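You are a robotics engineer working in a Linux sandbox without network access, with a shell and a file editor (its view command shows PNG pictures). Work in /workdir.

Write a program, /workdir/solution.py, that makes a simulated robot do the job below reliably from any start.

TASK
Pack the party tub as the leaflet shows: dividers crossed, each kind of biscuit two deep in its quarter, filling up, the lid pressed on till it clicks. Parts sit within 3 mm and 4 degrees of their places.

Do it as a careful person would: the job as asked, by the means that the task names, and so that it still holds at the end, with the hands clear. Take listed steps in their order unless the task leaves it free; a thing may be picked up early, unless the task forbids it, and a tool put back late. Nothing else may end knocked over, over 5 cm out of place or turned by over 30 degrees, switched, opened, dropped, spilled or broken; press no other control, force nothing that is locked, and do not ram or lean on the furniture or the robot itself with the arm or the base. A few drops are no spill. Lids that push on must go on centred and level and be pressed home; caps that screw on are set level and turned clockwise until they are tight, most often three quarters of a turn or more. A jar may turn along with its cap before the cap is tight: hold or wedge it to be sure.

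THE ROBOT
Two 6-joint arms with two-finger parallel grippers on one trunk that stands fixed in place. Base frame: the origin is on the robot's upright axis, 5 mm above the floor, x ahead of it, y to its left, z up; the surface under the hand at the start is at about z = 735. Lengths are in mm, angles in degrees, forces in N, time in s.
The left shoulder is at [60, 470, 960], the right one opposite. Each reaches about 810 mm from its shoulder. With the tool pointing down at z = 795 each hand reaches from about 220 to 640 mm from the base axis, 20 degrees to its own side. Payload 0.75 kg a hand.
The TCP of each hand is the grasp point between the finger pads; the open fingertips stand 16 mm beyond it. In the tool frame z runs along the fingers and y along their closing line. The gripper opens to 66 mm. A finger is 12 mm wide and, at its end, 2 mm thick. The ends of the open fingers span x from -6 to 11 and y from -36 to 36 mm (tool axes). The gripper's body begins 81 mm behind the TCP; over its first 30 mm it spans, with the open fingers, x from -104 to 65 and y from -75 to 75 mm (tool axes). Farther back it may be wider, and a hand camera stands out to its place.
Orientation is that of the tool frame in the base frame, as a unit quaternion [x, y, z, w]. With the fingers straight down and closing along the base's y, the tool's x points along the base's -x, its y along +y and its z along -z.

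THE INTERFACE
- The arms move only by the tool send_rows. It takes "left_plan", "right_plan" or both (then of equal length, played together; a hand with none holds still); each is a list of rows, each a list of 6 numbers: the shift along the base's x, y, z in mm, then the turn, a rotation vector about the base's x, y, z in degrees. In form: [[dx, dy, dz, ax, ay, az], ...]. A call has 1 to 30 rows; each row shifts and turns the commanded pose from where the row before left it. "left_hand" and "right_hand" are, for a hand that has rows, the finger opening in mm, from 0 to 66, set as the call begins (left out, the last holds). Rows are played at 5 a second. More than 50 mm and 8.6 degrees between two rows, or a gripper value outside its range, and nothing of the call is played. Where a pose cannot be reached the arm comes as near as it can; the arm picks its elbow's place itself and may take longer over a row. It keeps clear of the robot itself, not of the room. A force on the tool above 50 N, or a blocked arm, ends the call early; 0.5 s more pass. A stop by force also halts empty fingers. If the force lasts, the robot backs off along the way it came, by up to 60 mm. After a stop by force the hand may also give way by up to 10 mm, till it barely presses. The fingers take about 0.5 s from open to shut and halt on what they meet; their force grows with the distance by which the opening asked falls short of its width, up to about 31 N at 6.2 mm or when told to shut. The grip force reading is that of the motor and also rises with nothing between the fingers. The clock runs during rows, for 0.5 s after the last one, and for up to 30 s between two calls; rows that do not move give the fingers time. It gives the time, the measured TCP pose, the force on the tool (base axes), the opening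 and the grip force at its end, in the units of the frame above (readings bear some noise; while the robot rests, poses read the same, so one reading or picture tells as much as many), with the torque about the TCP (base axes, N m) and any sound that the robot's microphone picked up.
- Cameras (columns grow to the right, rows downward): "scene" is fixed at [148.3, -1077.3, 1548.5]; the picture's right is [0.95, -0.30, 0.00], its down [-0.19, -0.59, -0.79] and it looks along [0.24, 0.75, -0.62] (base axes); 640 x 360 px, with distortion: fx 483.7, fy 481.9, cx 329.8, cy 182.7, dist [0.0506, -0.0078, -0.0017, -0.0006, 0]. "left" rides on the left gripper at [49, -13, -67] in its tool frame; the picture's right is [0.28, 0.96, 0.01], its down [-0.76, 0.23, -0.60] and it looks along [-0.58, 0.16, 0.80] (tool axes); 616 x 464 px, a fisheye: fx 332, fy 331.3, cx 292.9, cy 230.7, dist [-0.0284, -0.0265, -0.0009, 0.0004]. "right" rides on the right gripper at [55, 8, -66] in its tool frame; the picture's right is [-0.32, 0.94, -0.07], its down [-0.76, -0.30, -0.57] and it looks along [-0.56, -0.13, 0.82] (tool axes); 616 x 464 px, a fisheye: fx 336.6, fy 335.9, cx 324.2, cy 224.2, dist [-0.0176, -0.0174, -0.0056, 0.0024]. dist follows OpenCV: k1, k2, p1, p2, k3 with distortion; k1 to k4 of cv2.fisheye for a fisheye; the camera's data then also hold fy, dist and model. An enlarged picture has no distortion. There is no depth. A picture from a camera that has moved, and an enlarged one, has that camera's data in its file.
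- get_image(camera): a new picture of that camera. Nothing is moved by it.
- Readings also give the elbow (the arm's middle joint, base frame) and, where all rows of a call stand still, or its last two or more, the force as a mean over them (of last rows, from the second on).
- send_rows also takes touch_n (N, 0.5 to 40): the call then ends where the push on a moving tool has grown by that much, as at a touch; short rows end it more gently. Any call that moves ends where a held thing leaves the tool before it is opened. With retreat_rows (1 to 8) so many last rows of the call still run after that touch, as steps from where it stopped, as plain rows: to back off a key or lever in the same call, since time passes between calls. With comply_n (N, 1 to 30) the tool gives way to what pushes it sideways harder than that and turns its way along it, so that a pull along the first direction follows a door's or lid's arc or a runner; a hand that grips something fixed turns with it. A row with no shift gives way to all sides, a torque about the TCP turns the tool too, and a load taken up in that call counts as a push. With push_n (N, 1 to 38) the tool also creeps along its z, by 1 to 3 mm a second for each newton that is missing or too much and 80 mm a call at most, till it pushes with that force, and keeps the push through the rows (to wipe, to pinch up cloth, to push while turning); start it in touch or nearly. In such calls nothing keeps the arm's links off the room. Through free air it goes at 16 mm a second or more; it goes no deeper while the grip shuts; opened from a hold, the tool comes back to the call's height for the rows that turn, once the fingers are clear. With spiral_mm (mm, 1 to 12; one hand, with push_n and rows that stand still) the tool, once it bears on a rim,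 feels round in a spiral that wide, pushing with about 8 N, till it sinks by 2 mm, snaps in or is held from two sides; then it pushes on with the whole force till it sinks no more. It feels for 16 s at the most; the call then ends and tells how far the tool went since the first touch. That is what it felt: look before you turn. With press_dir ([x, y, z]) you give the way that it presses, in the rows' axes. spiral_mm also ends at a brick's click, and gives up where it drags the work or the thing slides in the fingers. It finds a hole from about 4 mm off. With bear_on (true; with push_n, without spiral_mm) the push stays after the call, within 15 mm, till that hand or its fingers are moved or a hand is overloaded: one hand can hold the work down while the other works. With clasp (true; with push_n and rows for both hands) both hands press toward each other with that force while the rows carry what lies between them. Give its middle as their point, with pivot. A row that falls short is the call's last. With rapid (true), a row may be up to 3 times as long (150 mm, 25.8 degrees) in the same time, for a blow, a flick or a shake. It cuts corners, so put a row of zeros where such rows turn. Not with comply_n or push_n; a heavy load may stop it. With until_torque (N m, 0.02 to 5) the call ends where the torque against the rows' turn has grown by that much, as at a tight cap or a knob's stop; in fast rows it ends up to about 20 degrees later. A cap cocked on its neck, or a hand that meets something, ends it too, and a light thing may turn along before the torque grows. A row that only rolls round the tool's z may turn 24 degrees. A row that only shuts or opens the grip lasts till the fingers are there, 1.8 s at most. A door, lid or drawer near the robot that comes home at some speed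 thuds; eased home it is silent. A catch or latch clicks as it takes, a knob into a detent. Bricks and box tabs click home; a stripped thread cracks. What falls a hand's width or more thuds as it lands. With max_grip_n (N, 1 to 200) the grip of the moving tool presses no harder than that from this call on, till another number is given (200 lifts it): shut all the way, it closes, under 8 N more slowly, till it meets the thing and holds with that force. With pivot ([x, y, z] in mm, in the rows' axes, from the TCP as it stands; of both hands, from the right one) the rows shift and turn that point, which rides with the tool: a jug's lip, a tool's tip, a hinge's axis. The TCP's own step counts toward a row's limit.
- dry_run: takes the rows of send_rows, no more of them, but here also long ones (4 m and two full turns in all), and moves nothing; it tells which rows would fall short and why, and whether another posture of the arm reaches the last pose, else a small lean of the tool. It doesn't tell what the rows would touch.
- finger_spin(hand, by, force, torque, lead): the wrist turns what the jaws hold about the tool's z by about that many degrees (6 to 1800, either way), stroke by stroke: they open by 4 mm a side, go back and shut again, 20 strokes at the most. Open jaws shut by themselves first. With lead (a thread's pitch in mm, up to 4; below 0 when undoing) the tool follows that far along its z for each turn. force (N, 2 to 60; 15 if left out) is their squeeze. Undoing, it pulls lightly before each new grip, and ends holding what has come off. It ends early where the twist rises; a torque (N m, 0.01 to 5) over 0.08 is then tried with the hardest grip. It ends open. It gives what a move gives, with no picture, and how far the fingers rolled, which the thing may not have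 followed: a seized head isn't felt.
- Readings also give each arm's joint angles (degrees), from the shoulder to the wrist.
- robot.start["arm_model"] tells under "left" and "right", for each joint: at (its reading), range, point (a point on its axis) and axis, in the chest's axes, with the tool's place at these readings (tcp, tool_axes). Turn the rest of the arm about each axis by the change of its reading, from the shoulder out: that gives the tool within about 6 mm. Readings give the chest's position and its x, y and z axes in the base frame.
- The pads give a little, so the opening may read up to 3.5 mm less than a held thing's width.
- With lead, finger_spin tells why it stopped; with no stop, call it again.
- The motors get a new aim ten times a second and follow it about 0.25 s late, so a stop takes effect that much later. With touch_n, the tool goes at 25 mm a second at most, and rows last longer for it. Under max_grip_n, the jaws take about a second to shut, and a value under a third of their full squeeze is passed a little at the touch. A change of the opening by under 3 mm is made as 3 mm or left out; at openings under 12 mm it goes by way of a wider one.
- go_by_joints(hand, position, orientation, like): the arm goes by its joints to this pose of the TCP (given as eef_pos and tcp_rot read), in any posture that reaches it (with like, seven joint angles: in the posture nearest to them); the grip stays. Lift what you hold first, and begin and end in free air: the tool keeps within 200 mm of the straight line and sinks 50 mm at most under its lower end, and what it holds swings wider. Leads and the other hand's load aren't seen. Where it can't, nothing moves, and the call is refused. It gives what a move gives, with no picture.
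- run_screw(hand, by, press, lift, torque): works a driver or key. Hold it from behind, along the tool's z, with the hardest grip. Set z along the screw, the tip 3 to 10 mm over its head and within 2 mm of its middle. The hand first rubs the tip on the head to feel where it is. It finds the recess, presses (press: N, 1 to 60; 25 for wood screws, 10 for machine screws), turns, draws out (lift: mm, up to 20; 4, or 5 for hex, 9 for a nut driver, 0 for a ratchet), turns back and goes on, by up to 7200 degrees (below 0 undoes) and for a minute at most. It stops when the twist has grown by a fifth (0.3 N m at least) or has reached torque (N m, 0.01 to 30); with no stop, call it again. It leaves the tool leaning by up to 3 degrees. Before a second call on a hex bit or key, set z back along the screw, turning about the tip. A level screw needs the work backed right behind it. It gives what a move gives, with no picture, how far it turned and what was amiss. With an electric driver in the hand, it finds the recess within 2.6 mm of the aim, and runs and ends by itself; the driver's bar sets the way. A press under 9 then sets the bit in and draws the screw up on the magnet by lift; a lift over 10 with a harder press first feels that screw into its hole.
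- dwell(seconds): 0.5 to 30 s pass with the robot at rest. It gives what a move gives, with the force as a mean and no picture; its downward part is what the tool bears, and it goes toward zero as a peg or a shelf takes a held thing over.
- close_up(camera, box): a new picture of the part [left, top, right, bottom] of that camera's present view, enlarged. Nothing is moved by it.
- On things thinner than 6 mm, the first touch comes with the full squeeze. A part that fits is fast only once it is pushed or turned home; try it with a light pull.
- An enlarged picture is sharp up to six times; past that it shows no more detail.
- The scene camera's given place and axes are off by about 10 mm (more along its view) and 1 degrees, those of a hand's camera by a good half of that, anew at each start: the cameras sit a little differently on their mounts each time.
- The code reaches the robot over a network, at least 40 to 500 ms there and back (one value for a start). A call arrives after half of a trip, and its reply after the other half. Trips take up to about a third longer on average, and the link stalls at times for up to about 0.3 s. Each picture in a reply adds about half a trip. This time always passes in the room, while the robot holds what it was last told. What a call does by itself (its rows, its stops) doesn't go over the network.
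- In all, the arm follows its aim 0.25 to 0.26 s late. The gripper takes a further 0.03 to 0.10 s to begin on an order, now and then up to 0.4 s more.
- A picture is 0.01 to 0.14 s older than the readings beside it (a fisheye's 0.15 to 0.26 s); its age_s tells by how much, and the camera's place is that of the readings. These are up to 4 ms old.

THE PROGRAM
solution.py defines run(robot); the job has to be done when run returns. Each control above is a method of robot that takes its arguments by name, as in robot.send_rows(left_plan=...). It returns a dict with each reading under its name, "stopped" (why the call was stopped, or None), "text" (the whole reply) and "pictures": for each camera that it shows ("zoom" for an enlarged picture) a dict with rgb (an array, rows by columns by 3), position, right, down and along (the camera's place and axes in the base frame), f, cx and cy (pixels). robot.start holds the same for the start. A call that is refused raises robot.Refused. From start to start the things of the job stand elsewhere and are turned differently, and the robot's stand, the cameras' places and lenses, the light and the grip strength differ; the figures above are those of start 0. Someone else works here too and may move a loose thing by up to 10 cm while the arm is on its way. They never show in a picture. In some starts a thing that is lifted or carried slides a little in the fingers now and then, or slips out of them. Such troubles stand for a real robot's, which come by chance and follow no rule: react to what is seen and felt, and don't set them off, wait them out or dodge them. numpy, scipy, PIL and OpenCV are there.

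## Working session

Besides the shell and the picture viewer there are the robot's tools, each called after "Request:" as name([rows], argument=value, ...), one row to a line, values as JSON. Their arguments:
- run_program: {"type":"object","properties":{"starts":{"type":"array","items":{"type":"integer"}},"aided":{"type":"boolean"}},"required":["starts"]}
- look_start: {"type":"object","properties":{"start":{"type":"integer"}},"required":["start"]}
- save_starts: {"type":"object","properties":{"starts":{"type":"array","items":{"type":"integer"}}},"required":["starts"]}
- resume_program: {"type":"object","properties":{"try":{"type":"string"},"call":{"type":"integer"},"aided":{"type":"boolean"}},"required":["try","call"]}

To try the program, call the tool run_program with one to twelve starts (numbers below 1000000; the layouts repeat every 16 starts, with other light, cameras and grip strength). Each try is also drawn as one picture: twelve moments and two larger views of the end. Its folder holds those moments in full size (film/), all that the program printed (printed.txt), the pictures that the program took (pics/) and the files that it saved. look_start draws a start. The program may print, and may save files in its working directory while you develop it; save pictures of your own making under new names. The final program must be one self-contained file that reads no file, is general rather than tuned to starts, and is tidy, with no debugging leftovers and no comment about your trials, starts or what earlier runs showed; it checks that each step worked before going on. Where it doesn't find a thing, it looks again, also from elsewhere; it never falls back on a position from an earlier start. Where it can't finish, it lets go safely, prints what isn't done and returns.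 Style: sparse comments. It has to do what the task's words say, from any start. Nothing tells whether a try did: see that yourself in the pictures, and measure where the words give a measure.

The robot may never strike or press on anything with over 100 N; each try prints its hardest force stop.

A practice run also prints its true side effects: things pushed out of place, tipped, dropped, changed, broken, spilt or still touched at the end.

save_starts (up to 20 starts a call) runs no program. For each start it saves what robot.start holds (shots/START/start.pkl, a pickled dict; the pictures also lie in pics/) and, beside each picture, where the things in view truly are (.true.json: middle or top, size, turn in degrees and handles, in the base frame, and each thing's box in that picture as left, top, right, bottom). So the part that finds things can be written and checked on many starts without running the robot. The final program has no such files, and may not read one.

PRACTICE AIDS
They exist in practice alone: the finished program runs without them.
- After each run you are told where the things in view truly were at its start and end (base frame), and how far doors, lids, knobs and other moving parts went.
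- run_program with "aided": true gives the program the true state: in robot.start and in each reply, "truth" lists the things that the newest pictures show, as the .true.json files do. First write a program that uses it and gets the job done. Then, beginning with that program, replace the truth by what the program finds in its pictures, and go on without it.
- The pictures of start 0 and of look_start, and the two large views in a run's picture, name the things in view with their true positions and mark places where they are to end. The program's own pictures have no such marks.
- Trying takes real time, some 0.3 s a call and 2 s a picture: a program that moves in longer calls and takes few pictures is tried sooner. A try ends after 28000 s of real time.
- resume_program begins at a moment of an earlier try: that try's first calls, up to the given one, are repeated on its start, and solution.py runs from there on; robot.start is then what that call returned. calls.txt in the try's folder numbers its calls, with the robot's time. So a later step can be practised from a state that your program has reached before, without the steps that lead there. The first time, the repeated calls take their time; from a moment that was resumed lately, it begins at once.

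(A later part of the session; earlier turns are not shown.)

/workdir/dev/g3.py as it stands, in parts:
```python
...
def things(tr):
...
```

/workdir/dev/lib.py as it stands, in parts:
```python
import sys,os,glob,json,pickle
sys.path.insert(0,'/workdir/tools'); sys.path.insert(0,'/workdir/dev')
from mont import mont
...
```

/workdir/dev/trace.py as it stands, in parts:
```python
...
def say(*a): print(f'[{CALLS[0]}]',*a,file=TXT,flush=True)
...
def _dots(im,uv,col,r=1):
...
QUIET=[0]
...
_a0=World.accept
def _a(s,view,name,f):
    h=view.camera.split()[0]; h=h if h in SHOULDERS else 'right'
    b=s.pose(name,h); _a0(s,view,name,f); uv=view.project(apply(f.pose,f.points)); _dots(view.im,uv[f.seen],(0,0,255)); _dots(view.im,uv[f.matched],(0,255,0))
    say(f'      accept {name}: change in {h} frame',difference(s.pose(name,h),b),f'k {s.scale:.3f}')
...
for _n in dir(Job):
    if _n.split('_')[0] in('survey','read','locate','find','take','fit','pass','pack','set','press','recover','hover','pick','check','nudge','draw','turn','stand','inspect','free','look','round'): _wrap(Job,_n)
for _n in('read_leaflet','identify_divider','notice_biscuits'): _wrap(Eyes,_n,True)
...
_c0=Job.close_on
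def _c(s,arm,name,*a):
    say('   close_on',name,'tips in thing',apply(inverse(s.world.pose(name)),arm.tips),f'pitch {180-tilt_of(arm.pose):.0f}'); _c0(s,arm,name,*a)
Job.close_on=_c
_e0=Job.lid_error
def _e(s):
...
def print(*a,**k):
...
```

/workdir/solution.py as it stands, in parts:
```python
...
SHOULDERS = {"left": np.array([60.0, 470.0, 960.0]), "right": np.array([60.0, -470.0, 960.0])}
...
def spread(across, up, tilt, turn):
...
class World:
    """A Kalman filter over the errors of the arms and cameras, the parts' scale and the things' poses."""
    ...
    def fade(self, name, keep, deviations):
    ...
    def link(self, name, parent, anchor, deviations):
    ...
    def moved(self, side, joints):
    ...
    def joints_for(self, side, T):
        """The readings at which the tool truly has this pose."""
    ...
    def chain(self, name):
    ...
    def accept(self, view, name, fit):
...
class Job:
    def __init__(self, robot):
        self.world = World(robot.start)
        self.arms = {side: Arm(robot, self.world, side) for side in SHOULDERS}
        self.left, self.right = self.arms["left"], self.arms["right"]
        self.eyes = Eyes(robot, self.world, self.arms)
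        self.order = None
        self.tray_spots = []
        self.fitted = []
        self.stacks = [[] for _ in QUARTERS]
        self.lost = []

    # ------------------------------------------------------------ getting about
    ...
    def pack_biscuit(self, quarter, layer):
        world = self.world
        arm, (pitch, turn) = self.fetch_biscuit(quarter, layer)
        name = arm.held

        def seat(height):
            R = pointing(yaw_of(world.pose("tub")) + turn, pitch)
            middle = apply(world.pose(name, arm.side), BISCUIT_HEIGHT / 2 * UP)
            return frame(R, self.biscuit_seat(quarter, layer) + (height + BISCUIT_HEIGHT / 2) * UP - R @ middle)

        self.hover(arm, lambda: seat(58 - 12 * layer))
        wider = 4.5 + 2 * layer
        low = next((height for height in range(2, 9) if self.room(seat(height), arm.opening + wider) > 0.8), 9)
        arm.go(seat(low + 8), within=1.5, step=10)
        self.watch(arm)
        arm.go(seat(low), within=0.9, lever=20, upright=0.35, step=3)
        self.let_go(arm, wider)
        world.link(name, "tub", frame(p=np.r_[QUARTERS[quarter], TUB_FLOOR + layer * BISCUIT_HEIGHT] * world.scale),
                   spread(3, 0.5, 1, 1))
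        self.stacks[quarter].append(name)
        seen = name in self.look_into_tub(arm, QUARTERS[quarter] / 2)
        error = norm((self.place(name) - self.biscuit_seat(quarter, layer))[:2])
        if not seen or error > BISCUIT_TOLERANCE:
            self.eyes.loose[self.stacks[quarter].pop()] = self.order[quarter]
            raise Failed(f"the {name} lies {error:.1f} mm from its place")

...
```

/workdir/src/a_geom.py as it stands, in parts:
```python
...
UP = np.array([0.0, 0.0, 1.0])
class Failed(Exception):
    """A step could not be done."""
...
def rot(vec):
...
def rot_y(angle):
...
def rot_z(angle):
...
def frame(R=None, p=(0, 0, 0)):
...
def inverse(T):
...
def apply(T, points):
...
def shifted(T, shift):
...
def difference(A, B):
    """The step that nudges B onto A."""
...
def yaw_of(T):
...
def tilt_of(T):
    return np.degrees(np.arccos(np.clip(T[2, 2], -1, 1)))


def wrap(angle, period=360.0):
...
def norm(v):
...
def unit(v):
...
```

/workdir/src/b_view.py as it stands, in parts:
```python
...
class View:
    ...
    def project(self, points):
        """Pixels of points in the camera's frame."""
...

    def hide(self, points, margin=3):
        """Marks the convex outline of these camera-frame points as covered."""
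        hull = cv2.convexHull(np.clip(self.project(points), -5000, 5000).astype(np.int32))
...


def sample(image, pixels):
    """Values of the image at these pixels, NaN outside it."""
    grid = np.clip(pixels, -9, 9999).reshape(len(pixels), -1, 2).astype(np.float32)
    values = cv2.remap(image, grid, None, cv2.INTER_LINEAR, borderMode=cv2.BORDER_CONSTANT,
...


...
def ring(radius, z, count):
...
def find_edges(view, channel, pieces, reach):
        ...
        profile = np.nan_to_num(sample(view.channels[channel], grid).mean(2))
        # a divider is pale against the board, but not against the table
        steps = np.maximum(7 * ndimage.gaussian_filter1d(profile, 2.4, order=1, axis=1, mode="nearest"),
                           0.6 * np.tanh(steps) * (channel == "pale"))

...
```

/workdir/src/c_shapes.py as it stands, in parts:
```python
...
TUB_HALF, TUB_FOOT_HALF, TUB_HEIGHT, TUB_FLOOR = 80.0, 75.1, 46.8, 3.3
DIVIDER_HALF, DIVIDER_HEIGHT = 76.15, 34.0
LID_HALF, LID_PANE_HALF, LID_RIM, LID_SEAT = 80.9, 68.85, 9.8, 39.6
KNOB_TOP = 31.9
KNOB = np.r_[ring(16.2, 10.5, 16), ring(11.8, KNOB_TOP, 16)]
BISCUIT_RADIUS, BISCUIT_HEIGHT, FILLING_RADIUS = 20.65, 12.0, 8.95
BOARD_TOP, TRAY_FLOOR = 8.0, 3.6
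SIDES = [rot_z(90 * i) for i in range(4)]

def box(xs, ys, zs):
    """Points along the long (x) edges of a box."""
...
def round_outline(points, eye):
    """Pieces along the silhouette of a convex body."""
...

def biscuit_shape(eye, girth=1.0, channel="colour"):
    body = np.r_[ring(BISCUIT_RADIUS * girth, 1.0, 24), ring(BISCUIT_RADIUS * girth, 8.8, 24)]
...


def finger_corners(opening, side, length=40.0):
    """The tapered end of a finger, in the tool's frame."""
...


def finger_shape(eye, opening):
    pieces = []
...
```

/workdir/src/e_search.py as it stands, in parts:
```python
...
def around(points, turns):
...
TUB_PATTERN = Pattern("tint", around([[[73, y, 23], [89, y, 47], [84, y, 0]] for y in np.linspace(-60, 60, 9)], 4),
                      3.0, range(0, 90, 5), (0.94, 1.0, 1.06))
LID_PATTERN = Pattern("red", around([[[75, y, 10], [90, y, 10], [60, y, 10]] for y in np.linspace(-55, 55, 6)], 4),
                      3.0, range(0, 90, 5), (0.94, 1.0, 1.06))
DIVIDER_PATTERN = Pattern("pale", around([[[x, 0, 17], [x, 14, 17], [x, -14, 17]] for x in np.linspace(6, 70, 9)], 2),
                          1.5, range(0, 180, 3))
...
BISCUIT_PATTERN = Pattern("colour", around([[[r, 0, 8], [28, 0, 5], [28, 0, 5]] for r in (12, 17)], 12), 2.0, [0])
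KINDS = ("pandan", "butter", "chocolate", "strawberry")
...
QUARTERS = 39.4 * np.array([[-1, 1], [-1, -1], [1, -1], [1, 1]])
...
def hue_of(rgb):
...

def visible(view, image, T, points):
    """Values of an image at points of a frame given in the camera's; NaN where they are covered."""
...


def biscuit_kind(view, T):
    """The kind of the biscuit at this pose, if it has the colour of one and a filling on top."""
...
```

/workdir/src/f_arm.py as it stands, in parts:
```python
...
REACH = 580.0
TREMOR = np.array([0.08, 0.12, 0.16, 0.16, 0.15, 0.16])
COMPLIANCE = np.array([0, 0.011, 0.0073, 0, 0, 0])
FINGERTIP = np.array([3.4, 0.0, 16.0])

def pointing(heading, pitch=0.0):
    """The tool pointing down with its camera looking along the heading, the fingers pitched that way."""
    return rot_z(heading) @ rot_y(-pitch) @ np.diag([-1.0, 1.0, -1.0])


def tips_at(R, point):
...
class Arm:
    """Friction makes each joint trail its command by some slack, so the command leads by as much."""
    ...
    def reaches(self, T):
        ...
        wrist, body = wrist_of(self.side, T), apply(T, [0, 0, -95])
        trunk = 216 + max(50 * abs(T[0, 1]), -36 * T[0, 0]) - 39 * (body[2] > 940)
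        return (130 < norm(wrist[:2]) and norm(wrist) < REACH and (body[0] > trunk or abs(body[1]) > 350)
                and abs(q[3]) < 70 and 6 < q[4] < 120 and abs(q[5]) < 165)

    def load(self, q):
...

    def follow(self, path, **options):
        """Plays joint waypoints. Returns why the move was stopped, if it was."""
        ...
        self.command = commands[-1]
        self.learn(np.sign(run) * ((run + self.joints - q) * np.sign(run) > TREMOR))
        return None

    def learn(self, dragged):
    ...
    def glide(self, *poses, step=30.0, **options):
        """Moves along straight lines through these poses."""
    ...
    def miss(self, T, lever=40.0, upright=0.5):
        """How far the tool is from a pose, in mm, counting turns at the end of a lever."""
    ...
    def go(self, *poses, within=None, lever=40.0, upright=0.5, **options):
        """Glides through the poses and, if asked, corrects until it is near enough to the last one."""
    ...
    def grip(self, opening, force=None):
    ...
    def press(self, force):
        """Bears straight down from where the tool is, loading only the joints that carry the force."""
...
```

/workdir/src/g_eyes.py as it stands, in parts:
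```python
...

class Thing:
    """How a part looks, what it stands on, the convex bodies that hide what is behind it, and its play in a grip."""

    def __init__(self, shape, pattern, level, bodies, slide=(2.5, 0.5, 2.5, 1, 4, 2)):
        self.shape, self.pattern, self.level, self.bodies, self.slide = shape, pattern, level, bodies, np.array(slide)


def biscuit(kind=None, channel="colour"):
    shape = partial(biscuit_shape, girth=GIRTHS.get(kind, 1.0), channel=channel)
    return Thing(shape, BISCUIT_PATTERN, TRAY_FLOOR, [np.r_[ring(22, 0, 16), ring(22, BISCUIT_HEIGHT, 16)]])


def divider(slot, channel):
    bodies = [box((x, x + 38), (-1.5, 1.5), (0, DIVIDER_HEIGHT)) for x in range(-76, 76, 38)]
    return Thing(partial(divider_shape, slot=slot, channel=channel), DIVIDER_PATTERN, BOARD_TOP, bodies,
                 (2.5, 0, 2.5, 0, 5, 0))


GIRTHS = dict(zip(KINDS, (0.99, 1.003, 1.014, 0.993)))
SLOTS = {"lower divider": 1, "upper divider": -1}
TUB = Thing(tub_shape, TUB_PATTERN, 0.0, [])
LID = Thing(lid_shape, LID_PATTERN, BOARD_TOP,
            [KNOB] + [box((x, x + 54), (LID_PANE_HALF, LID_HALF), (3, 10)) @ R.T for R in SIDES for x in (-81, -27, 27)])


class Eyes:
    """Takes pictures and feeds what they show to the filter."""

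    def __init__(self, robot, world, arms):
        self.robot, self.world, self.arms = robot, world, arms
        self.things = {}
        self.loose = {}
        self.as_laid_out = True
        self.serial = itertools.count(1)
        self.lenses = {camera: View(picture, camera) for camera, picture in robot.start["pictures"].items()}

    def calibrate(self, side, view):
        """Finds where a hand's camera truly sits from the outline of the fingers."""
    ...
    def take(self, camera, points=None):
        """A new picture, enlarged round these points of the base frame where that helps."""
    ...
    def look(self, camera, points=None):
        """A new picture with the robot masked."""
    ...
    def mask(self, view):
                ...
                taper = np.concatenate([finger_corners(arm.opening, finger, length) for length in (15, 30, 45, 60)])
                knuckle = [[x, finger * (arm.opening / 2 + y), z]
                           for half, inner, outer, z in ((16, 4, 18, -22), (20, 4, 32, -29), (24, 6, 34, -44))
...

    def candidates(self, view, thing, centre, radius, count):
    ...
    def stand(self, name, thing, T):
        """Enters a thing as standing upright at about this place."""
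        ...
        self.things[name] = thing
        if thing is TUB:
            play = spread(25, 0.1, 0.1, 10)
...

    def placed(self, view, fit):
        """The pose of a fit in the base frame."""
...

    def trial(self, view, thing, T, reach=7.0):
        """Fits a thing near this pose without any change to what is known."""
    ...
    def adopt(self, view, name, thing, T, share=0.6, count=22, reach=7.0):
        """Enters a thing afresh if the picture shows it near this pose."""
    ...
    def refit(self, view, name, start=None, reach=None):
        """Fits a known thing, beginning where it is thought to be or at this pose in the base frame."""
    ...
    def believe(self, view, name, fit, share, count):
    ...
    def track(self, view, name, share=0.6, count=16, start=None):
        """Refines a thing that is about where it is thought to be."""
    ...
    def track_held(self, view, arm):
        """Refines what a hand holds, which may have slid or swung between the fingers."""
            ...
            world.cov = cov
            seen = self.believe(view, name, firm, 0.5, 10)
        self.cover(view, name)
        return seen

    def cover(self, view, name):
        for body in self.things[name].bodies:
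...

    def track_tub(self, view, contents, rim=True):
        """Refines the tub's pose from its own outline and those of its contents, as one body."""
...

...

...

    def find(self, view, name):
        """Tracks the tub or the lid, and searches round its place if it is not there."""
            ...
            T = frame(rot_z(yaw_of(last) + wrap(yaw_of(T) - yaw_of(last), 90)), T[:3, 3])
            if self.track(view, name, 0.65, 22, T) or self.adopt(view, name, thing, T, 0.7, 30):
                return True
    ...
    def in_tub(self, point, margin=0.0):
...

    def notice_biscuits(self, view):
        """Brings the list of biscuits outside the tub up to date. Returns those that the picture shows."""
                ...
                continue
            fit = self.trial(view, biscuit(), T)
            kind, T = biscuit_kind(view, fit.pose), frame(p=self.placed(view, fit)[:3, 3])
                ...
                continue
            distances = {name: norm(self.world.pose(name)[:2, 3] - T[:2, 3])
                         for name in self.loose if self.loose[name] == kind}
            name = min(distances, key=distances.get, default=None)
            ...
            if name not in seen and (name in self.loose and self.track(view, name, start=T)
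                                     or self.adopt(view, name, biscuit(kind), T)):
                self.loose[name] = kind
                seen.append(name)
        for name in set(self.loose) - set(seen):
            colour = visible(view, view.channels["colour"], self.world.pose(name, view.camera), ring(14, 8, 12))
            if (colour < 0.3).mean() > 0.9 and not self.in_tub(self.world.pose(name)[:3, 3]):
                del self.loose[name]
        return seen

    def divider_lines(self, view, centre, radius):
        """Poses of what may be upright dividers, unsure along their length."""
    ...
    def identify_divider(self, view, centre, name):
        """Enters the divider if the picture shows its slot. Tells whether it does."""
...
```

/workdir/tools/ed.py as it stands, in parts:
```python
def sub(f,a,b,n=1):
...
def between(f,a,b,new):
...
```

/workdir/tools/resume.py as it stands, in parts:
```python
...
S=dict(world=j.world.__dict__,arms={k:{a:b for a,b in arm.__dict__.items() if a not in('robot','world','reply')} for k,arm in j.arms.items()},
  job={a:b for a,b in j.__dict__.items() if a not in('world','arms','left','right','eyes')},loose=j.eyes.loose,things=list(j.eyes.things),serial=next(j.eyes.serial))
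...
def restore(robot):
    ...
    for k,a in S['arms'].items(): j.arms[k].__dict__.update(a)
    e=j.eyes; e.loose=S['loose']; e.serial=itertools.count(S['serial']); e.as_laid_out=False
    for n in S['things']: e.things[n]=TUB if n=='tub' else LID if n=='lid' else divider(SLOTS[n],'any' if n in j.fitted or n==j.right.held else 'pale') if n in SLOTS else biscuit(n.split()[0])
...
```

View /workdir/view/a.png

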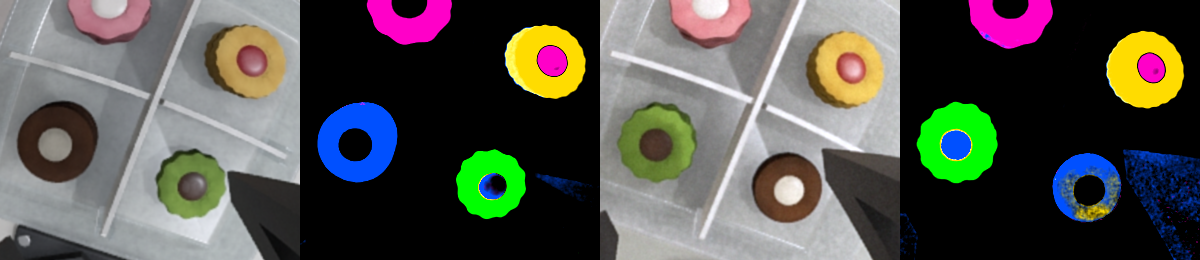

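```bash
cd /workdir && cp -r src src_021 && python3 - <<'P'
import sys; sys.path.insert(0,'tools')
from ed import *
f='src/a_geom.py'
open(f,'a').write('''

def angle_between(a, b):
    return np.degrees(np.arccos(np.clip(a @ b, -1, 1)))


def ramp(values, zero, one):
    return np.clip((values - zero) / (one - zero), 0, 1)
''')
sub(f,'''    return np.degrees(np.arccos(np.clip(T[2, 2], -1, 1)))''','''    return angle_between(T[:3, 2], UP)''')

f='src/b_view.py'
sub(f,'''        # a divider is pale against the board, but not against the table
''','''        # a divider is pale like the table, and a biscuit may lie on another of its kind
''')
sub(f,'(channel == "pale"))','(channel in ("pale", "kind")))')
between(f,'    def hide(self','\n\ndef sample','''    def patch(self, points, margin):
        """A mask of the convex outline of these camera-frame points."""
        mask = np.zeros_like(self.hidden)
        if points[:, 2].min() > 5:
            hull = cv2.convexHull(np.clip(self.project(points), -5000, 5000).astype(np.int32))
            cv2.fillConvexPoly(mask, hull, 1.0)
            cv2.polylines(mask, [hull], True, 1.0, 2 * margin)
        return mask
''')

f='src/c_shapes.py'
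between(f,'def biscuit_shape','def finger_corners','''def biscuit_shape(eye, girth, channel):
    body = np.r_[ring(BISCUIT_RADIUS * girth, 1.0, 24), ring(BISCUIT_RADIUS * girth, 8.8, 24)]
    outline = [(channel, round_outline(body, eye), 0.7)]
    if unit(eye)[2] > 0.45:
        outline.append(("any", round_outline(ring(FILLING_RADIUS * girth, 9.5, 16), eye), 0.35))
    return outline


''')
sub(f,'''def finger_shape(''','''def knuckle_corners(opening, side):
    return np.array([[x, side * (opening / 2 + y), z]
                     for half, inner, outer, z in ((16, 4, 18, -22), (20, 4, 32, -29), (24, 6, 34, -44))
                     for x in (-half, half) for y in (inner, outer)])


def finger_points(opening):
    """Points along the edges of both fingers and across their tips."""
    tips, roots = np.moveaxis([finger_corners(opening, side, 54).reshape(2, 4, 3) for side in (-1, 1)], 1, 0)
    return np.r_[np.linspace(tips, roots, 37).reshape(-1, 3), np.linspace(tips[:, :2], tips[:, 2:], 5).reshape(-1, 3)]


def finger_shape(''')
sub(f,'''SIDES = [''','''BISCUIT_MIDDLE = BISCUIT_HEIGHT / 2 * UP
# the lowest corners of the gripper's body and camera, in the tool's frame
HAND_CORNERS = np.array([[x, side * y, z] for side in (-1, 1) for x, y, z in (
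    (-106, 35, -79), (-70, 35, -79), (-35, 77, -79), (35, 77, -79), (72, 32, -56), (24, 55, -31), (-24, 55, -31))])
SIDES = [''')

f='src/e_search.py'
sub(f,'''def visible(''','''def kind_mask(rgb, kind):
    """From 0 to 1, how much each pixel has the colour of this kind of biscuit."""
    hue, strength = hue_of(rgb)
    brown = ramp(hue, -68, -56) * ramp(hue, 2, -10) * ramp(rgb[..., 1], 0.5, 0.4)
    low, high = {"pandan": (-142, -91), "butter": (-91, -42), "chocolate": (-70, 5), "strawberry": (-20, 52)}[kind]
    return (ramp(strength, 0.1, 0.26) * ramp(hue, low - 6, low + 6) * ramp(hue, high + 6, high - 6)
            * (brown if kind == "chocolate" else 1 - brown))


def visible(''')

f='src/f_arm.py'
sub(f,'''        trunk = 216 + max(50 * abs(T[0, 1]), -36 * T[0, 0]) - 39 * (body[2] > 940)
        return (130 < norm(wrist[:2]) and norm(wrist) < REACH and (body[0] > trunk or abs(body[1]) > 350)
                and abs(q[3]) < 70 and 6 < q[4] < 120 and abs(q[5]) < 165)
''','''        front, half = (177, 350) if body[2] > 940 else (216, PLATFORM_HALF + 35)
        clear = body[0] > front + max(50 * abs(T[0, 1]), -36 * T[0, 0]) or abs(body[1]) > half
        return (clear and 130 < norm(wrist[:2]) and norm(wrist) < REACH
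                and abs(q[3]) < 80 and 6 < q[4] < 120 and abs(q[5]) < 165)

    def barrier(self, *poses):
        """An endless cost unless the arm reaches all these poses."""
        return 0 if all(self.reaches(T) for T in poses) else np.inf
''')
sub(f,'''TREMOR = ''','''PLATFORM_FRONT, PLATFORM_HALF, PLATFORM_TOP = 175.0, 605.0, 835.0
TREMOR = ''')
sub(f,'''def pointing(heading, pitch=0.0):''','''def pointing(heading, pitch=0.0, roll=0.0):''')
sub(f,'''rot_y(-pitch) @ np.diag([-1.0, 1.0, -1.0])''','''rot_y(180 - pitch) @ rot([roll, 0, 0])''')
sub(f,'''    def follow(self, path, **options):''','''    def follow(self, path, in_touch=False, **options):''')
sub(f,'''        self.learn(np.sign(run)''','''        if not in_touch:
            self.learn(np.sign(run)''')

f='src/g_eyes.py'
between(f,'class Thing','class Eyes','''class Thing:
    """How a part looks, the convex bodies that hide what is behind it, what it stands on,
    and its play there and in a grip."""

    def __init__(self, shape, pattern, bodies, level, play=(0.5, 0.4), slide=(2.5, 0.5, 2.5, 1, 4, 2)):
        self.shape, self.pattern, self.bodies, self.level = shape, pattern, bodies, level
        self.play, self.slide = spread(25, *play, 10), np.array(slide)


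def biscuit(kind=None, channel="colour", play=(4, 3)):
    shape = partial(biscuit_shape, girth=GIRTHS.get(kind, 1.0), channel=channel)
    return Thing(shape, BISCUIT_PATTERN, [np.r_[ring(22, 0, 16), ring(22, BISCUIT_HEIGHT, 16)]], TRAY_FLOOR, play)


def divider(slot, channel):
    bodies = [box((x, x + 38), (-1.5, 1.5), (0, DIVIDER_HEIGHT)) for x in range(-76, 76, 38)]
    return Thing(partial(divider_shape, slot=slot, channel=channel), DIVIDER_PATTERN, bodies, BOARD_TOP,
                 slide=(2.5, 0, 2.5, 0, 5, 0))


def kind_of(name):
    return name.split()[0]


GIRTHS = dict(zip(KINDS, (0.99, 1.003, 1.014, 0.993)))
SLOTS = {"lower divider": 1, "upper divider": -1}
TUB = Thing(tub_shape, TUB_PATTERN, [], 0.0, (0.1, 0.1))
LID_BODIES = [KNOB] + [box((x, x + 54), (LID_PANE_HALF, LID_HALF), (3, 10)) @ R.T for R in SIDES for x in (-81, -27, 27)]
LID = Thing(lid_shape, LID_PATTERN, LID_BODIES, BOARD_TOP)
FALLEN_LID = Thing(lid_shape, LID_PATTERN, LID_BODIES, 22.0, (18, 12))
LEANS = [np.eye(3)] + [rot_z(turn) @ rot_y(tilt) for tilt, step in ((30, 60), (60, 40), (90, 30))
                       for turn in range(0, 360, step)]


''')
sub(f,'''        self.as_laid_out = True
''','')
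between(f,'''                knuckle = [[''','''        black = ''','''                for part in (taper, knuckle_corners(arm.opening, finger)):
                    view.hidden += view.patch(apply(T, part), 3)
''')
between(f,'''        if thing is TUB:''','''    def placed''','''        self.world.link(name, "table", anchor, thing.play)

''')
sub(f,'''            seen = self.believe(view, name, firm, 0.5, 10)
        self.cover(view, name)
        return seen
''','''            seen = self.believe(view, name, firm, 0.5, 10) or self.track_swung(view, name, grip)
        view.hidden += self.patch(view, name)
        return seen

    def track_swung(self, view, name, grip):
        """Looks for a held thing that has been knocked far round between the fingers."""
        world = self.world
        (side, anchor), mean, cov = world.links[grip], world.mean.copy(), world.cov.copy()

        def swung(angle):
            world.link(grip, side, anchor @ frame(rot_y(angle)), self.things[name].slide)
            return self.refit(view, name, reach=6.0)

        if self.believe(view, name, swung(max(range(-60, 61, 6), key=lambda angle: swung(angle).support)), 0.7, 20):
            return True
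        world.links[grip], world.mean, world.cov = (side, anchor), mean, cov
        return False
''')
between(f,'    def cover(self, view, name)','    def track_tub','''    def patch(self, view, name):
        """A mask of what a thing covers in a picture."""
        T = self.world.pose(name, view.camera)
        return sum(view.patch(apply(T, body * self.world.scale), 2) for body in self.things[name].bodies)

''')
sub(f,'''or self.adopt(view, name, thing, T, 0.7, 30):''','''or any(
                    self.adopt(view, name, thing, T, 0.7, 30, reach) for reach in (7.0, 18.0)):''')
sub(f,'def notice_biscuits(self, view):','def notice_biscuits(self, view, play=(4, 3)):')
sub(f,'fit = self.trial(view, biscuit(), T)','fit = self.trial(view, biscuit(play=play), T)')
sub(f,'''            distances = {name: norm(self.world.pose(name)[:2, 3] - T[:2, 3])
                         for name in self.loose if self.loose[name] == kind}''','''            distances = {name: norm(self.world.pose(name)[:2, 3] - T[:2, 3]) for name in self.of_kind(kind)}''')
sub(f,'self.adopt(view, name, biscuit(kind), T)):\n                self.loose[name] = kind','self.adopt(view, name, biscuit(kind, play=play), T)):\n                self.loose.add(name)')
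sub(f,'for name in set(self.loose) - set(seen):','for name in self.loose - set(seen):')
sub(f,'del self.loose[name]','self.loose.remove(name)')
sub(f,'self.loose = {}','self.loose = set()')
sub(f,'''    def notice_biscuits(''','''    def of_kind(self, kind):
        return sorted(name for name in self.loose if kind_of(name) == kind)

    def notice_biscuits(''')
sub(f,'''    def divider_lines(''','''    def pin(self, view, name):
        """Keeps a picture's viewpoint under this name, so that it stays of use after the arm has moved."""
        self.world.link(name, "tub", self.world.pose(view.camera, "tub"), spread(0.7, 0.7, 0.15, 0.15))
        view.camera = name
        return view

    def blobs(self, views, kind, known, centre, radius, heights):
        """The points where all the pictures show most of a kind's colour; known biscuits count for little."""
        steps = np.arange(-radius, radius, 3.0)
        grid = np.stack(np.meshgrid(centre[0] + steps, centre[1] + steps, self.world.pose("table")[2, 3] + heights), -1)
        votes = []
        for view in views:
            image = kind_mask(view.rgb, kind)
            view.channels["kind"] = 2 * image
            for name in known:
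                image = np.minimum(image, 1 - self.patch(view, name) * (1 if name in self.loose else 0.7))
            votes.append(np.nan_to_num(visible(view, image, inverse(self.world.pose(view.camera)), grid), nan=0.1))
        solid = np.min(votes, 0)
        score = ndimage.gaussian_filter(solid, 3) - ndimage.gaussian_filter(solid, (12, 12, 3))
        peaks = (score == ndimage.maximum_filter(score, 15)) & (score > 0.06)
        return grid[peaks][np.argsort(-score[peaks])][:2]

    def fit_stray(self, views, kind, known, centre):
        """The pose of a biscuit of this kind that lies anyhow near the centre and is none of the known ones."""
        world, thing = self.world, biscuit(kind, "kind")
        middle = BISCUIT_MIDDLE * world.scale

        def settle(T, play, reach):
            mean, cov, support = world.mean.copy(), world.cov.copy(), 0.0
            world.link("trial", "tub", inverse(world.pose("tub")) @ T, spread(play, play, 2 * play, 2 * play))
            for view in views:
                fit = world.fit(view, "trial", thing.shape, reach=reach)
                world.accept(view, "trial", fit)
                support += (fit.support - fit.surprise ** 2 / 2) / max(fit.seen.sum(), 20) / len(views)
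            T = world.pose("trial")
            world.mean, world.cov = mean, cov
            clash = any(self.biscuit_gap(name, apply(T, middle + ring(9, 0, 8))) < -1 for name in known)
            return support - clash, T

        starts = [frame(R, point - R @ middle) for R in LEANS
                  for point in self.blobs(views, kind, known, centre, 60, np.arange(3, 56, 3))[:1]]
        starts += [shifted(world.pose(name), 2 * middle) for name in known]
        rough = sorted((settle(T, 9.0, 9.0) for T in starts), key=lambda result: -result[0])
        fine = [settle(settle(T, 5.0, 4.0)[1], 2.0, 2.0) for _, T in rough[:8]]
        support, T = max(fine, key=lambda result: result[0], default=(0, None))
        return self.face_up(views, T) if support > 0.45 else None

    def face_up(self, views, T):
        """A biscuit's pose, turned over if need be so that its z points out of the filling."""
        world, vote = self.world, 0.0
        turned = T @ frame(rot_y(180), 2 * BISCUIT_MIDDLE * world.scale)
        for view, (sign, pose) in itertools.product(views, ((1, T), (-1, turned))):
            local = inverse(world.pose(view.camera)) @ pose
            local[:3, 3] /= world.scale
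            vote += sign * max(unit(inverse(local)[:3, 3])[2], 0) ** 3 * (2 if biscuit_kind(view, local) else -1)
        return T if vote > 0 else turned

    def biscuit_gap(self, name, points):
        """How far the nearest of these points is outside a biscuit."""
        k = self.world.scale
        local = apply(inverse(self.world.pose(name)), points) - k * BISCUIT_MIDDLE
        return np.maximum(norm(local[:, :2]) - k * BISCUIT_RADIUS, abs(local[:, 2]) - k * BISCUIT_HEIGHT / 2).min()

    def divider_lines(''')
P
cat > src/h_job.py <<'P'
# ---------------------------------------------------------------- the job

CLEAR_HEIGHT = 92.0
SOFT_GRIP, FULL_GRIP = 5, 200
BISCUIT_TOLERANCE = 2.2
GROUND = np.stack(np.mgrid[180:620:2.0, -480:320:2.0, 0:1], -1)[:, :, 0]


def cheapest(options, surcharge, what):
    """The best plan of these (cost, *plan); the slow surcharge is worked out only where it may matter."""
    least, best = np.inf, None
    for cost, *plan in sorted(options, key=lambda option: option[0]):
        if cost >= least:
            break
        cost += surcharge(*plan)
        if cost < least:
            least, best = cost, plan
    if best is None:
        raise Failed(f"{what} is out of reach")
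    return best


def depth_in(points, spot):
    """How far a spot lies inside the outline round these points, seen from above."""
    return cv2.pointPolygonTest(cv2.convexHull(np.float32(points)[:, :2].copy()), (spot[0], spot[1]), True)


class Job:
    def __init__(self, robot):
        self.world = World(robot.start)
        self.arms = {side: Arm(robot, self.world, side) for side in SHOULDERS}
        self.left, self.right = self.arms["left"], self.arms["right"]
        self.eyes = Eyes(robot, self.world, self.arms)
        self.order = None
        self.spots = []
        self.fitted = []
        self.stacks = [[] for _ in QUARTERS]
        self.unchecked = set()
        self.lost = None
        self.last_used = self.right
        self.flip = 0
        self.way_up = []
        self.fumbles = 0

    # ------------------------------------------------------------ getting about

    def place(self, name, offset=(0, 0, 0)):
        return apply(self.world.pose(name), np.array(offset) * self.world.scale)

    def on_table(self, x, y, height=0.0):
        return np.array([x, y, self.world.pose("table")[2, 3] + height])

    def other(self, arm):
        return self.left if arm is self.right else self.right

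    def holder(self):
        return next((arm for arm in self.arms.values() if arm.held), None)

    def nearest_arm(self, point):
        return min(self.arms.values(), key=lambda arm: norm(point - SHOULDERS[arm.side]))

    def raised(self, T):
        lowest = min(apply(T, FINGERTIP)[2], apply(T, HAND_CORNERS)[:, 2].min())
        return shifted(T, UP * max(self.on_table(0, 0, CLEAR_HEIGHT)[2] - lowest, 0))

    def rise(self, arm):
        T = self.raised(arm.pose)
        if T[2, 3] > arm.pose[2, 3] + 8:
            arm.go(shifted(arm.pose, 4 * UP), shifted(arm.pose, 8 * UP), T, step=12)

    def park(self, arm):
        T = frame(pointing(0), SHOULDERS[arm.side] + [260, 0, 20])
        if norm(difference(T, arm.pose)[:3]) > 40:
            self.rise(arm)
            arm.go(shifted(arm.pose, UP * max(T[2, 3] - 60 - arm.pose[2, 3], 0) / 2), T)

    def travel(self, arm, T, **options):
        """Goes to a pose over the top of everything, with the other arm out of the way."""
        self.last_used = arm
        if np.sign(SHOULDERS[arm.side][1]) * (T[1, 3] - self.other(arm).pose[1, 3]) < 380:
            self.park(self.other(arm))
        if norm(T[:2, 3] - arm.pose[:2, 3]) < 15 and norm(difference(T, arm.pose)[3:]) < 8:
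            arm.go(T, step=12, **options)
        else:
            self.rise(arm)
            arm.go(self.raised(T), T, **options)

    def viewpoint(self, arm, R, target, distance, aside=0.0):
        """The tool's pose that has a target in the part of the camera's view that the fingers leave free."""
        eye = self.world.pose(arm.side + " camera", arm.side)[:3, 3]
        ray = unit(np.array([-0.08 if arm.held else -0.27, aside - eye[1] / 170, 1.0]))
        return frame(R, target - R @ (eye + distance * ray)), R @ ray

    def aim(self, arm, target, distance, heading=None, pitch=0):
        """Looks down at a point."""
        wanted, fuss = (arm.bearing(target), 0.04) if heading is None else (heading, 0.5)
        options = [(lean + fuss * abs(turn), self.viewpoint(arm, pointing(wanted + turn, lean), target, distance)[0])
                   for lean, turn in itertools.product(range(pitch, 50, 5), range(-120, 121, 30))]
        self.travel(arm, *cheapest(options, arm.barrier, "a viewpoint"), opening=None if arm.held else 66)

    def peek(self, arm, target, direction):
        """Looks at a point along about this direction."""
        options = []
        for turn, lean, aside in itertools.product(range(-120, 121, 20), range(-30, 31, 10), (-0.35, 0, 0.35)):
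            T, ray = self.viewpoint(arm, pointing(arm.bearing(target) + turn, lean), target, 185, aside)
            options.append((angle_between(ray, direction) + abs(turn) / 20 + abs(lean) / 5 + 10 * abs(aside), T))
        self.travel(arm, *cheapest(options, arm.barrier, "a viewpoint"), opening=66)

    def locate(self, arm, name):
        """Finds the tub or the lid again, from ever farther off."""
        for distance, x, y in ((230, 0, 0), (320, 0, 0), (320, 0, -110), (320, 0, 110), (320, 100, 0), (320, -70, 0)):
            self.aim(arm, self.place(name) + [x, y, 20], distance)
            if self.eyes.find(self.eyes.look(arm.side), name):
                return
        raise Failed(f"the {name} is no longer to be seen")

    # ------------------------------------------------------------ looking the table over

    def tour(self):
        """Pictures of the whole table, the likeliest parts first."""
        for x in (380, 500, 270):
            for arm, ys in ((self.right, (-90, -250, -410, -570)), (self.left, (300, 150, 0))):
                for y in ys:
                    self.aim(arm, self.on_table(x, y), 330, 0, -10)
                    yield self.eyes.look(arm.side), y == 0

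    def survey(self):
        eyes, tubs = self.eyes, []
        for side, arm in self.arms.items():
            if not eyes.calibrate(side, eyes.lenses[side]):
                self.aim(arm, self.on_table(380, SHOULDERS[side][1] / 4), 300, 0)
                if not eyes.calibrate(side, eyes.take(side)):
                    raise Failed(f"the {side} camera does not show the fingers")
        for view, round_done in self.tour():
            below = self.world.pose(view.camera)[:3, 3]
            if "lid" not in eyes.things:
                any(score > 0.6 and eyes.adopt(view, "lid", LID, T, 0.75, 40)
                    for score, T in eyes.candidates(view, LID, below, 350, 2))
            elif norm((self.place("lid") - below)[:2]) < 300:
                eyes.find(view, "lid")
            eyes.notice_biscuits(view, (0.5, 0.4))
            tubs += eyes.candidates(view, TUB, below, 350, 6)
            if round_done and "lid" in eyes.things and eyes.loose and self.pick_out_tub(tubs):
                return
        raise Failed("the tub, its lid and the biscuits were not all found")

    def pick_out_tub(self, candidates):
        tried = []
        for _, T in sorted(candidates, key=lambda candidate: -candidate[0]):
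            centre = T[:3, 3]
            if (len(tried) == 4 or norm(centre - self.place("lid")) < 130
                    or any(norm(centre - other) < 60 for other in tried)
                    or any(norm(centre - self.place(name)) < 85 for name in self.eyes.loose)):
                continue
            tried.append(centre)
            arm = self.nearest_arm(centre)
            self.aim(arm, centre + 20 * UP, 230)
            view = self.eyes.look(arm.side)
            for _, near in self.eyes.candidates(view, TUB, centre, 110, 3):
                if self.eyes.adopt(view, "tub", TUB, frame(rot_z(wrap(yaw_of(near), 90)), near[:3, 3]), 0.7, 32):
                    return True
        return False

    def find_clear_spots(self):
        """Notes where a biscuit could be set down. Only between the things on it is there sure to be table."""
        eyes, maps = self.eyes, []
        for target in (np.mean([self.place(name) for name in eyes.loose], 0), self.place("tub", (0, 60, 0))):
            arm = self.nearest_arm(target)
            self.aim(arm, target + [30, 0, 0], 330, 0, -10)
            view = eyes.look(arm.side)
            eyes.notice_biscuits(view, (0.5, 0.4))
            maps.append(eyes.clutter(view, GROUND + self.on_table(0, 0, 3)))
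        clutter = np.nan_to_num(np.fmax(*maps), nan=0.2)
        tray = [self.place(name) for name in eyes.loose]
        for spot in tray:
            clutter[norm((GROUND - spot)[..., :2]) < 31] = 0
        clutter = ndimage.uniform_filter(clutter, 29)[::5, ::5]
        table = np.concatenate([spot + ring(25, 0, 8) for spot in tray]
                               + [self.place(name, around([[75, 75, 0]], 4)) for name in ("tub", "lid")])
        self.spots = [(200 * mess + 10 * (depth_in(tray, spot) < -8), spot + TRAY_FLOOR * UP * (depth_in(tray, spot) > -30))
                      for spot, mess in zip(GROUND[::5, ::5].reshape(-1, 3), clutter.ravel())
                      if mess < 0.25 and depth_in(table, spot) > 0]

    def read_leaflet(self):
        for across, pitch, distance in ((-40, 40, 400), (100, 40, 400), (-160, 35, 360), (220, 35, 360)):
            target = self.place("tub", (370, across, 110))
            arm = self.nearest_arm(self.place("tub", (0, across, 0)))
            self.aim(arm, target, distance, yaw_of(self.world.pose("tub")), pitch)
            self.order = self.eyes.read_leaflet(arm.side)
            if self.order:
                return
        raise Failed("the leaflet could not be read")

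    # ------------------------------------------------------------ taking and letting go

    def close_on(self, arm, name, force, widths, play, middle=(0, 0, 0), face=None):
        """Shuts the fingers, which centre the thing and turn the face with this normal square to themselves."""
        opening = arm.grip(0, force)
        if not widths[0] < opening < widths[1]:
            arm.grip(max(opening, widths[1]) + 4)
            raise Failed(f"the fingers missed the {name}")
        arm.held, grip, self.fumbles = name, arm.side + " grip", 0
        self.world.link(grip, arm.side, frame(p=FINGERTIP - 6 * UP), np.zeros(6))
        T, middle = self.world.pose(name, grip), np.array(middle) * self.world.scale
        R = T[:3, :3]
        if face is not None:
            R = rot(np.degrees(np.cross(R @ face, [0, np.sign(R[1] @ face), 0]))) @ R
        self.world.link(name, grip, frame(R, apply(T, middle) * [1, 0, 1] - R @ middle), play)

    def lift(self, arm, way):
        """Lifts a wide part, first drawing it this way out from under the robot's platform if need be."""
        points = self.place(arm.held, np.concatenate(self.eyes.things[arm.held].bodies))
        nearest = points[abs(points[:, 1]) < PLATFORM_HALF + 12, 0].min(initial=np.inf)
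        out = way / max(abs(way[0]), 0.5) * np.sign(way[0]) * max(PLATFORM_FRONT + 14 - nearest, 0)
        height = 80 if points[:, 0].min() > PLATFORM_FRONT + 55 else PLATFORM_TOP + 30 - points[:, 2].min()
        self.way_up = [shifted(arm.pose, shift) for shift in (3 * UP, out + 7 * UP, out + 25 * UP, out + height * UP)]
        arm.go(*self.way_up[:3], step=5)
        arm.go(self.way_up[3], step=12)

    def let_go(self, arm, wider):
        arm.held = None
        arm.grip(arm.opening + wider)
        self.rise(arm)

    def note_loss(self, name):
        """Forgets how a thing lies that has fallen or been disturbed."""
        where = self.place(name)
        if kind_of(name) in KINDS:
            self.eyes.loose.discard(name)
            self.lost = name, self.on_table(*where[:2], 15)
        else:
            self.eyes.stand(name, FALLEN_LID if name == "lid" else divider(SLOTS[name], "pale"), self.world.pose(name))

    def put_down(self, arm):
        """Frees a hand: a biscuit goes to a clear spot, another part back to where it was taken from."""
        name = arm.held
        if kind_of(name) in KINDS:
            self.set_down(arm)
            self.note_loss(name)
        else:
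            self.travel(arm, self.way_up[-1], within=2)
            arm.glide(*self.way_up[-2::-1], step=6)
            self.note_loss(name)
            self.let_go(arm, 16)

    def contents(self):
        return self.fitted + [stack[-1] for stack in self.stacks if stack]

    def watch(self, arm):
        """Measures the held thing and the tub under it in one picture. Tells whether the tub is still there."""
        view = self.eyes.look(arm.side)
        if not self.eyes.track_held(view, arm) and arm.held not in SLOTS:
            raise Failed(f"the {arm.held} has shifted in the fingers")
        self.world.fade("tub", 1.0, spread(0.8, 0, 0, 0.4))
        return self.eyes.track_tub(view, self.contents(), arm.held != "lid")

    def hover(self, arm, target, **options):
        """Holds a thing at a pose over the tub until a picture of both confirms it."""
        for _ in range(4):
            self.travel(arm, target(), within=1.6, **options)
            if not self.watch(arm):
                self.locate(self.other(arm) if arm.held == "lid" else arm, "tub")
            elif arm.miss(target(), **options) < 3.5:
                return
            elif angle_between(target()[:3, 2], arm.pose[:3, 2]) > 12 and not arm.reaches(target()):
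                break
        raise Failed(f"the {arm.held} could not be lined up with the tub")

    def look_into_tub(self, arm, towards):
        """Measures the tub and its contents from above. Returns the parts that are about where they should be."""
        self.world.fade("tub", 1.0, spread(1.5, 0, 0, 0.7))
        for _ in range(2):
            self.aim(arm, self.place("tub", (*towards, 20)), 185, pitch=-10)
            view = self.eyes.look(arm.side)
            if arm.held:
                self.eyes.track_held(view, arm)
            if self.eyes.find(view, "tub") or self.eyes.track_tub(view, self.fitted):
                return [name for name in self.contents() if self.eyes.track(view, name)]
            self.locate(arm, "tub")
        raise Failed("the tub cannot be made out")

    def room(self, T, opening, skip=None):
        """The least gap between the hand at this pose and the table, the tub, its dividers or a biscuit."""
        world, k = self.world, self.world.scale
        points, corners = apply(T, finger_points(opening)), apply(T, HAND_CORNERS)
        local = apply(inverse(world.pose("tub")), points) / k
        far, near, z = abs(local[:, :2]).max(1), abs(local[:, :2]).min(1), local[:, 2]
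        wall = TUB_FOOT_HALF - 1.25 + (TUB_HALF - TUB_FOOT_HALF) * z / TUB_HEIGHT
        gaps = [z.min(), np.maximum(abs(far - wall) - 1.25, 3 * (z - TUB_HEIGHT)).min(),
                np.max([near - 1.5, far - DIVIDER_HALF, 3 * (z - TUB_FLOOR - DIVIDER_HEIGHT)], 0).min()]
        if min(gaps[1:]) < -0.6:
            return -np.inf
        gaps += [self.eyes.biscuit_gap(name, points) for name in self.eyes.loose.union(*self.stacks) if name != skip]
        for name, top in (("tub", TUB_HEIGHT), ("lid", BOARD_TOP + KNOB_TOP)):
            over = abs(apply(inverse(world.pose(name)), corners)[:, :2]).max(1) < TUB_HALF * k + 25
            gaps.append((corners[:, 2] - self.on_table(0, 0)[2] - np.where(over, top, 14) * k).min())
        return min(gaps)

    def squeeze(self, T, opening, skip):
        """The cost of a tight place for the hand."""
        return 10 * max(2.0 - self.room(T, opening, skip), 0)

    # ------------------------------------------------------------ dividers

    def find_divider(self, name):
        eyes, arm = self.eyes, self.right
        guesses = [self.place(name)] if name in eyes.things else []
        away = unit((self.place("lid") - self.place("tub")) * [1, 1, 0])
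        guesses += [self.place("lid") + 150 * rot_z(turn) @ away for turn in (0, 50, -50, 110, -110)]
        for guess in guesses:
            guess = np.maximum(guess, [230, -np.inf, 0])
            self.aim(arm, guess, 280, 0)
            lines = eyes.divider_lines(eyes.look(arm.side), guess, 150)
            for T in lines:
                centre = T[:3, 3]
                heading = wrap(yaw_of(T), 180)
                across = rot_z(heading)[:, 1]
                across = across * np.sign(across @ (centre - self.place("lid")))
                for side in (1, -1):
                    self.aim(arm, centre + 75 * side * across + 17 * UP, 210, heading)
                    view = eyes.look(arm.side, centre + ring(115, 17, 12))
                    if eyes.identify_divider(view, centre, name):
                        return
        raise Failed(f"the {name} was not found")

    def divider_seat(self, name, flip, height=0.0):
        turn = 90 * (SLOTS[name] > 0) + flip
        return self.world.pose("tub") @ frame(rot_z(turn), (TUB_FLOOR * self.world.scale + height) * UP)

    def effort(self, arm, *poses):
        """A cost for how far the wrist has to twist for these poses, endless if one is out of reach."""
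        return arm.barrier(*poses) + sum(abs(self.world.joints_for(arm.side, T)[5]) for T in poses) / 35

    def take_divider(self, name):
        world, arm = self.world, self.right
        self.find_divider(name)
        options = []
        for turn, along, pitch, flip in itertools.product((0, 180), (22, -22), range(0, 31, 5), (0, 180)):
            tips = rot_z(turn) @ [along, 0, DIVIDER_HEIGHT * world.scale - 13]
            options.append((pitch + 12 * (along < 0), tips_at(pointing(turn, pitch), tips), flip))
        hold, self.flip = cheapest(
            options, lambda T, flip: self.effort(arm, world.pose(name) @ T, self.divider_seat(name, flip) @ T), f"the {name}")

        def grasp(height):
            return shifted(world.pose(name) @ hold, height * UP)

        self.travel(arm, grasp(30), within=2, opening=20)
        if not self.eyes.track(self.eyes.look(arm.side), name, 0.45, 8):
            raise Failed(f"the {name} has moved")
        arm.go(grasp(20), within=1.5)
        arm.go(grasp(0), within=1.2, step=5)
        self.eyes.track(self.eyes.look(arm.side), name, 0.45, 6)
        if arm.miss(grasp(0)) > 1.2:
            arm.go(grasp(0), within=1.2)
        self.close_on(arm, name, FULL_GRIP, (0.8, 6), [1.2, 0.12, 1.5, 0.25, 0.4, 0.3], face=[0, 1, 0])
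        self.eyes.track_held(self.eyes.look(arm.side), arm)
        self.eyes.things[name] = divider(SLOTS[name], "any")
        self.lift(arm, world.pose(name)[:3, 0])
        return arm

    def fit_divider(self, name):
        world = self.world
        arm = self.holder() or self.take_divider(name)

        def seat(height, turn=0):
            return self.divider_seat(name, self.flip + turn, height * world.scale) @ inverse(world.pose(name, arm.side))

        self.hover(arm, lambda: seat(60), lever=76)
        # turned aside, its ends pass the rim with room to spare
        aside = min((-14, 14), key=lambda turn: arm.barrier(seat(40, turn)))
        arm.go(seat(52, aside), within=2, lever=76, step=6)
        arm.go(seat(40, aside), within=1.7, lever=50, upright=1, step=3)
        arm.go(seat(40), within=1.6, lever=76, upright=0.7, step=2)
        self.watch(arm)
        arm.go(seat(38), within=1.0, lever=76, upright=0.3, step=3)
        for height in (24, 10, 0.5):
            arm.go(seat(height), step=3)
            if arm.pose[2, 3] - seat(height)[2, 3] > 4.5:
                raise Failed(f"the {name} stuck on its way down")
        world.link(name, "tub", inverse(world.pose("tub")) @ self.divider_seat(name, self.flip),
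                   spread(0.7, 0.4, 0.7, 0.4))
        self.fitted.append(name)
        self.let_go(arm, 10)

    def cross_dividers(self):
        for name in SLOTS:
            if name not in self.fitted:
                self.fit_divider(name)
            if not any(name in self.look_into_tub(self.right, towards) for towards in ((-25, -25), (30, 30), (-30, 30))):
                raise Failed(f"the {name} is not to be seen in its place")

    # ------------------------------------------------------------ biscuits

    def biscuit_seat(self, quarter, layer=None):
        layer = len(self.stacks[quarter]) if layer is None else layer
        return self.place("tub", [*QUARTERS[quarter], TUB_FLOOR + layer * BISCUIT_HEIGHT])

    def quarter_plan(self, arm, quarter, normal=None):
        """(pitch, turn) to hold a biscuit level in its quarter, the fingers square to the dividers, or None."""
        seat, yaw = self.biscuit_seat(quarter), yaw_of(self.world.pose("tub"))
        plans = []
        for turn, pitch in itertools.product((-180, -90, 0, 90), range(-6, 25, 3)):
            R = pointing(yaw + turn, pitch)
            tilt = 0 if normal is None else angle_between(R[2], normal)
            if tilt < 12 and all(arm.reaches(tips_at(R, seat + height * UP)) for height in (8, 66)):
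                plans.append((abs(pitch) + tilt ** 2 / 10 + abs(wrap(yaw + turn - arm.bearing(seat))) / 45, pitch, turn))
        return min(plans)[1:] if plans else None

    def packers(self, quarter):
        """The arms that can fill a quarter, the better one first, with the pitch that each needs."""
        plans = [(arm, self.quarter_plan(arm, quarter)) for arm in (self.right, self.left)]
        pitches = sorted(((arm, plan[0]) for arm, plan in plans if plan), key=lambda pair: pair[1])
        if not pitches:
            raise Failed("the tub is out of reach")
        return pitches

    def least_pitch(self, arm, point):
        bearing = arm.bearing(point)
        turns = (0, 90, -90, 120, -120) if point[0] < 280 else (0,)
        return next((pitch for pitch in range(0, 37, 3) for turn in turns
                     if arm.reaches(tips_at(pointing(bearing + turn, pitch), point))), np.inf)

    def biscuit_hold(self, arm, name, view, pitch):
        """How best to take a biscuit as it lies, by its rim or its faces, so that it is level at this pitch:
        the tool's turn, the tips' offset from the biscuit's middle, and the opening."""
        radius = BISCUIT_RADIUS * self.world.scale
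        middle, normal = self.place(name, BISCUIT_MIDDLE), self.world.pose(name)[:3, 2]
        pads = around([[x, radius + y, 0] for x in (-8, -4, 0, 4, 8) for y in (4, 6, 8, 10, 13)], 2)
        level, options = pointing(0, pitch)[2], []
        for heading in yaw_of(self.world.pose("tub")) + np.arange(0, 360, 15):
            crowd = np.nan_to_num(self.eyes.clutter(view, middle + pads @ rot_z(heading).T), nan=0.3).mean() if view else 0
            for lean, roll in itertools.product(range(-42, 43, 3), [0] if view else (0, 4, -4, 9, -9, 18, -18, 30, -30)):
                R = pointing(heading, lean, roll)
                _, across, along = normal @ R
                cost = (60 * crowd + abs(wrap(heading - arm.bearing(middle))) / 45 + (lean ** 2 + roll ** 2) / 60
                        + angle_between(normal @ R, level) * (3 if normal[2] < -0.5 else 1))
                if abs(across) < 0.2:
                    depth = 4 * (1 - along ** 2) * (abs(normal[2]) < 0.9)
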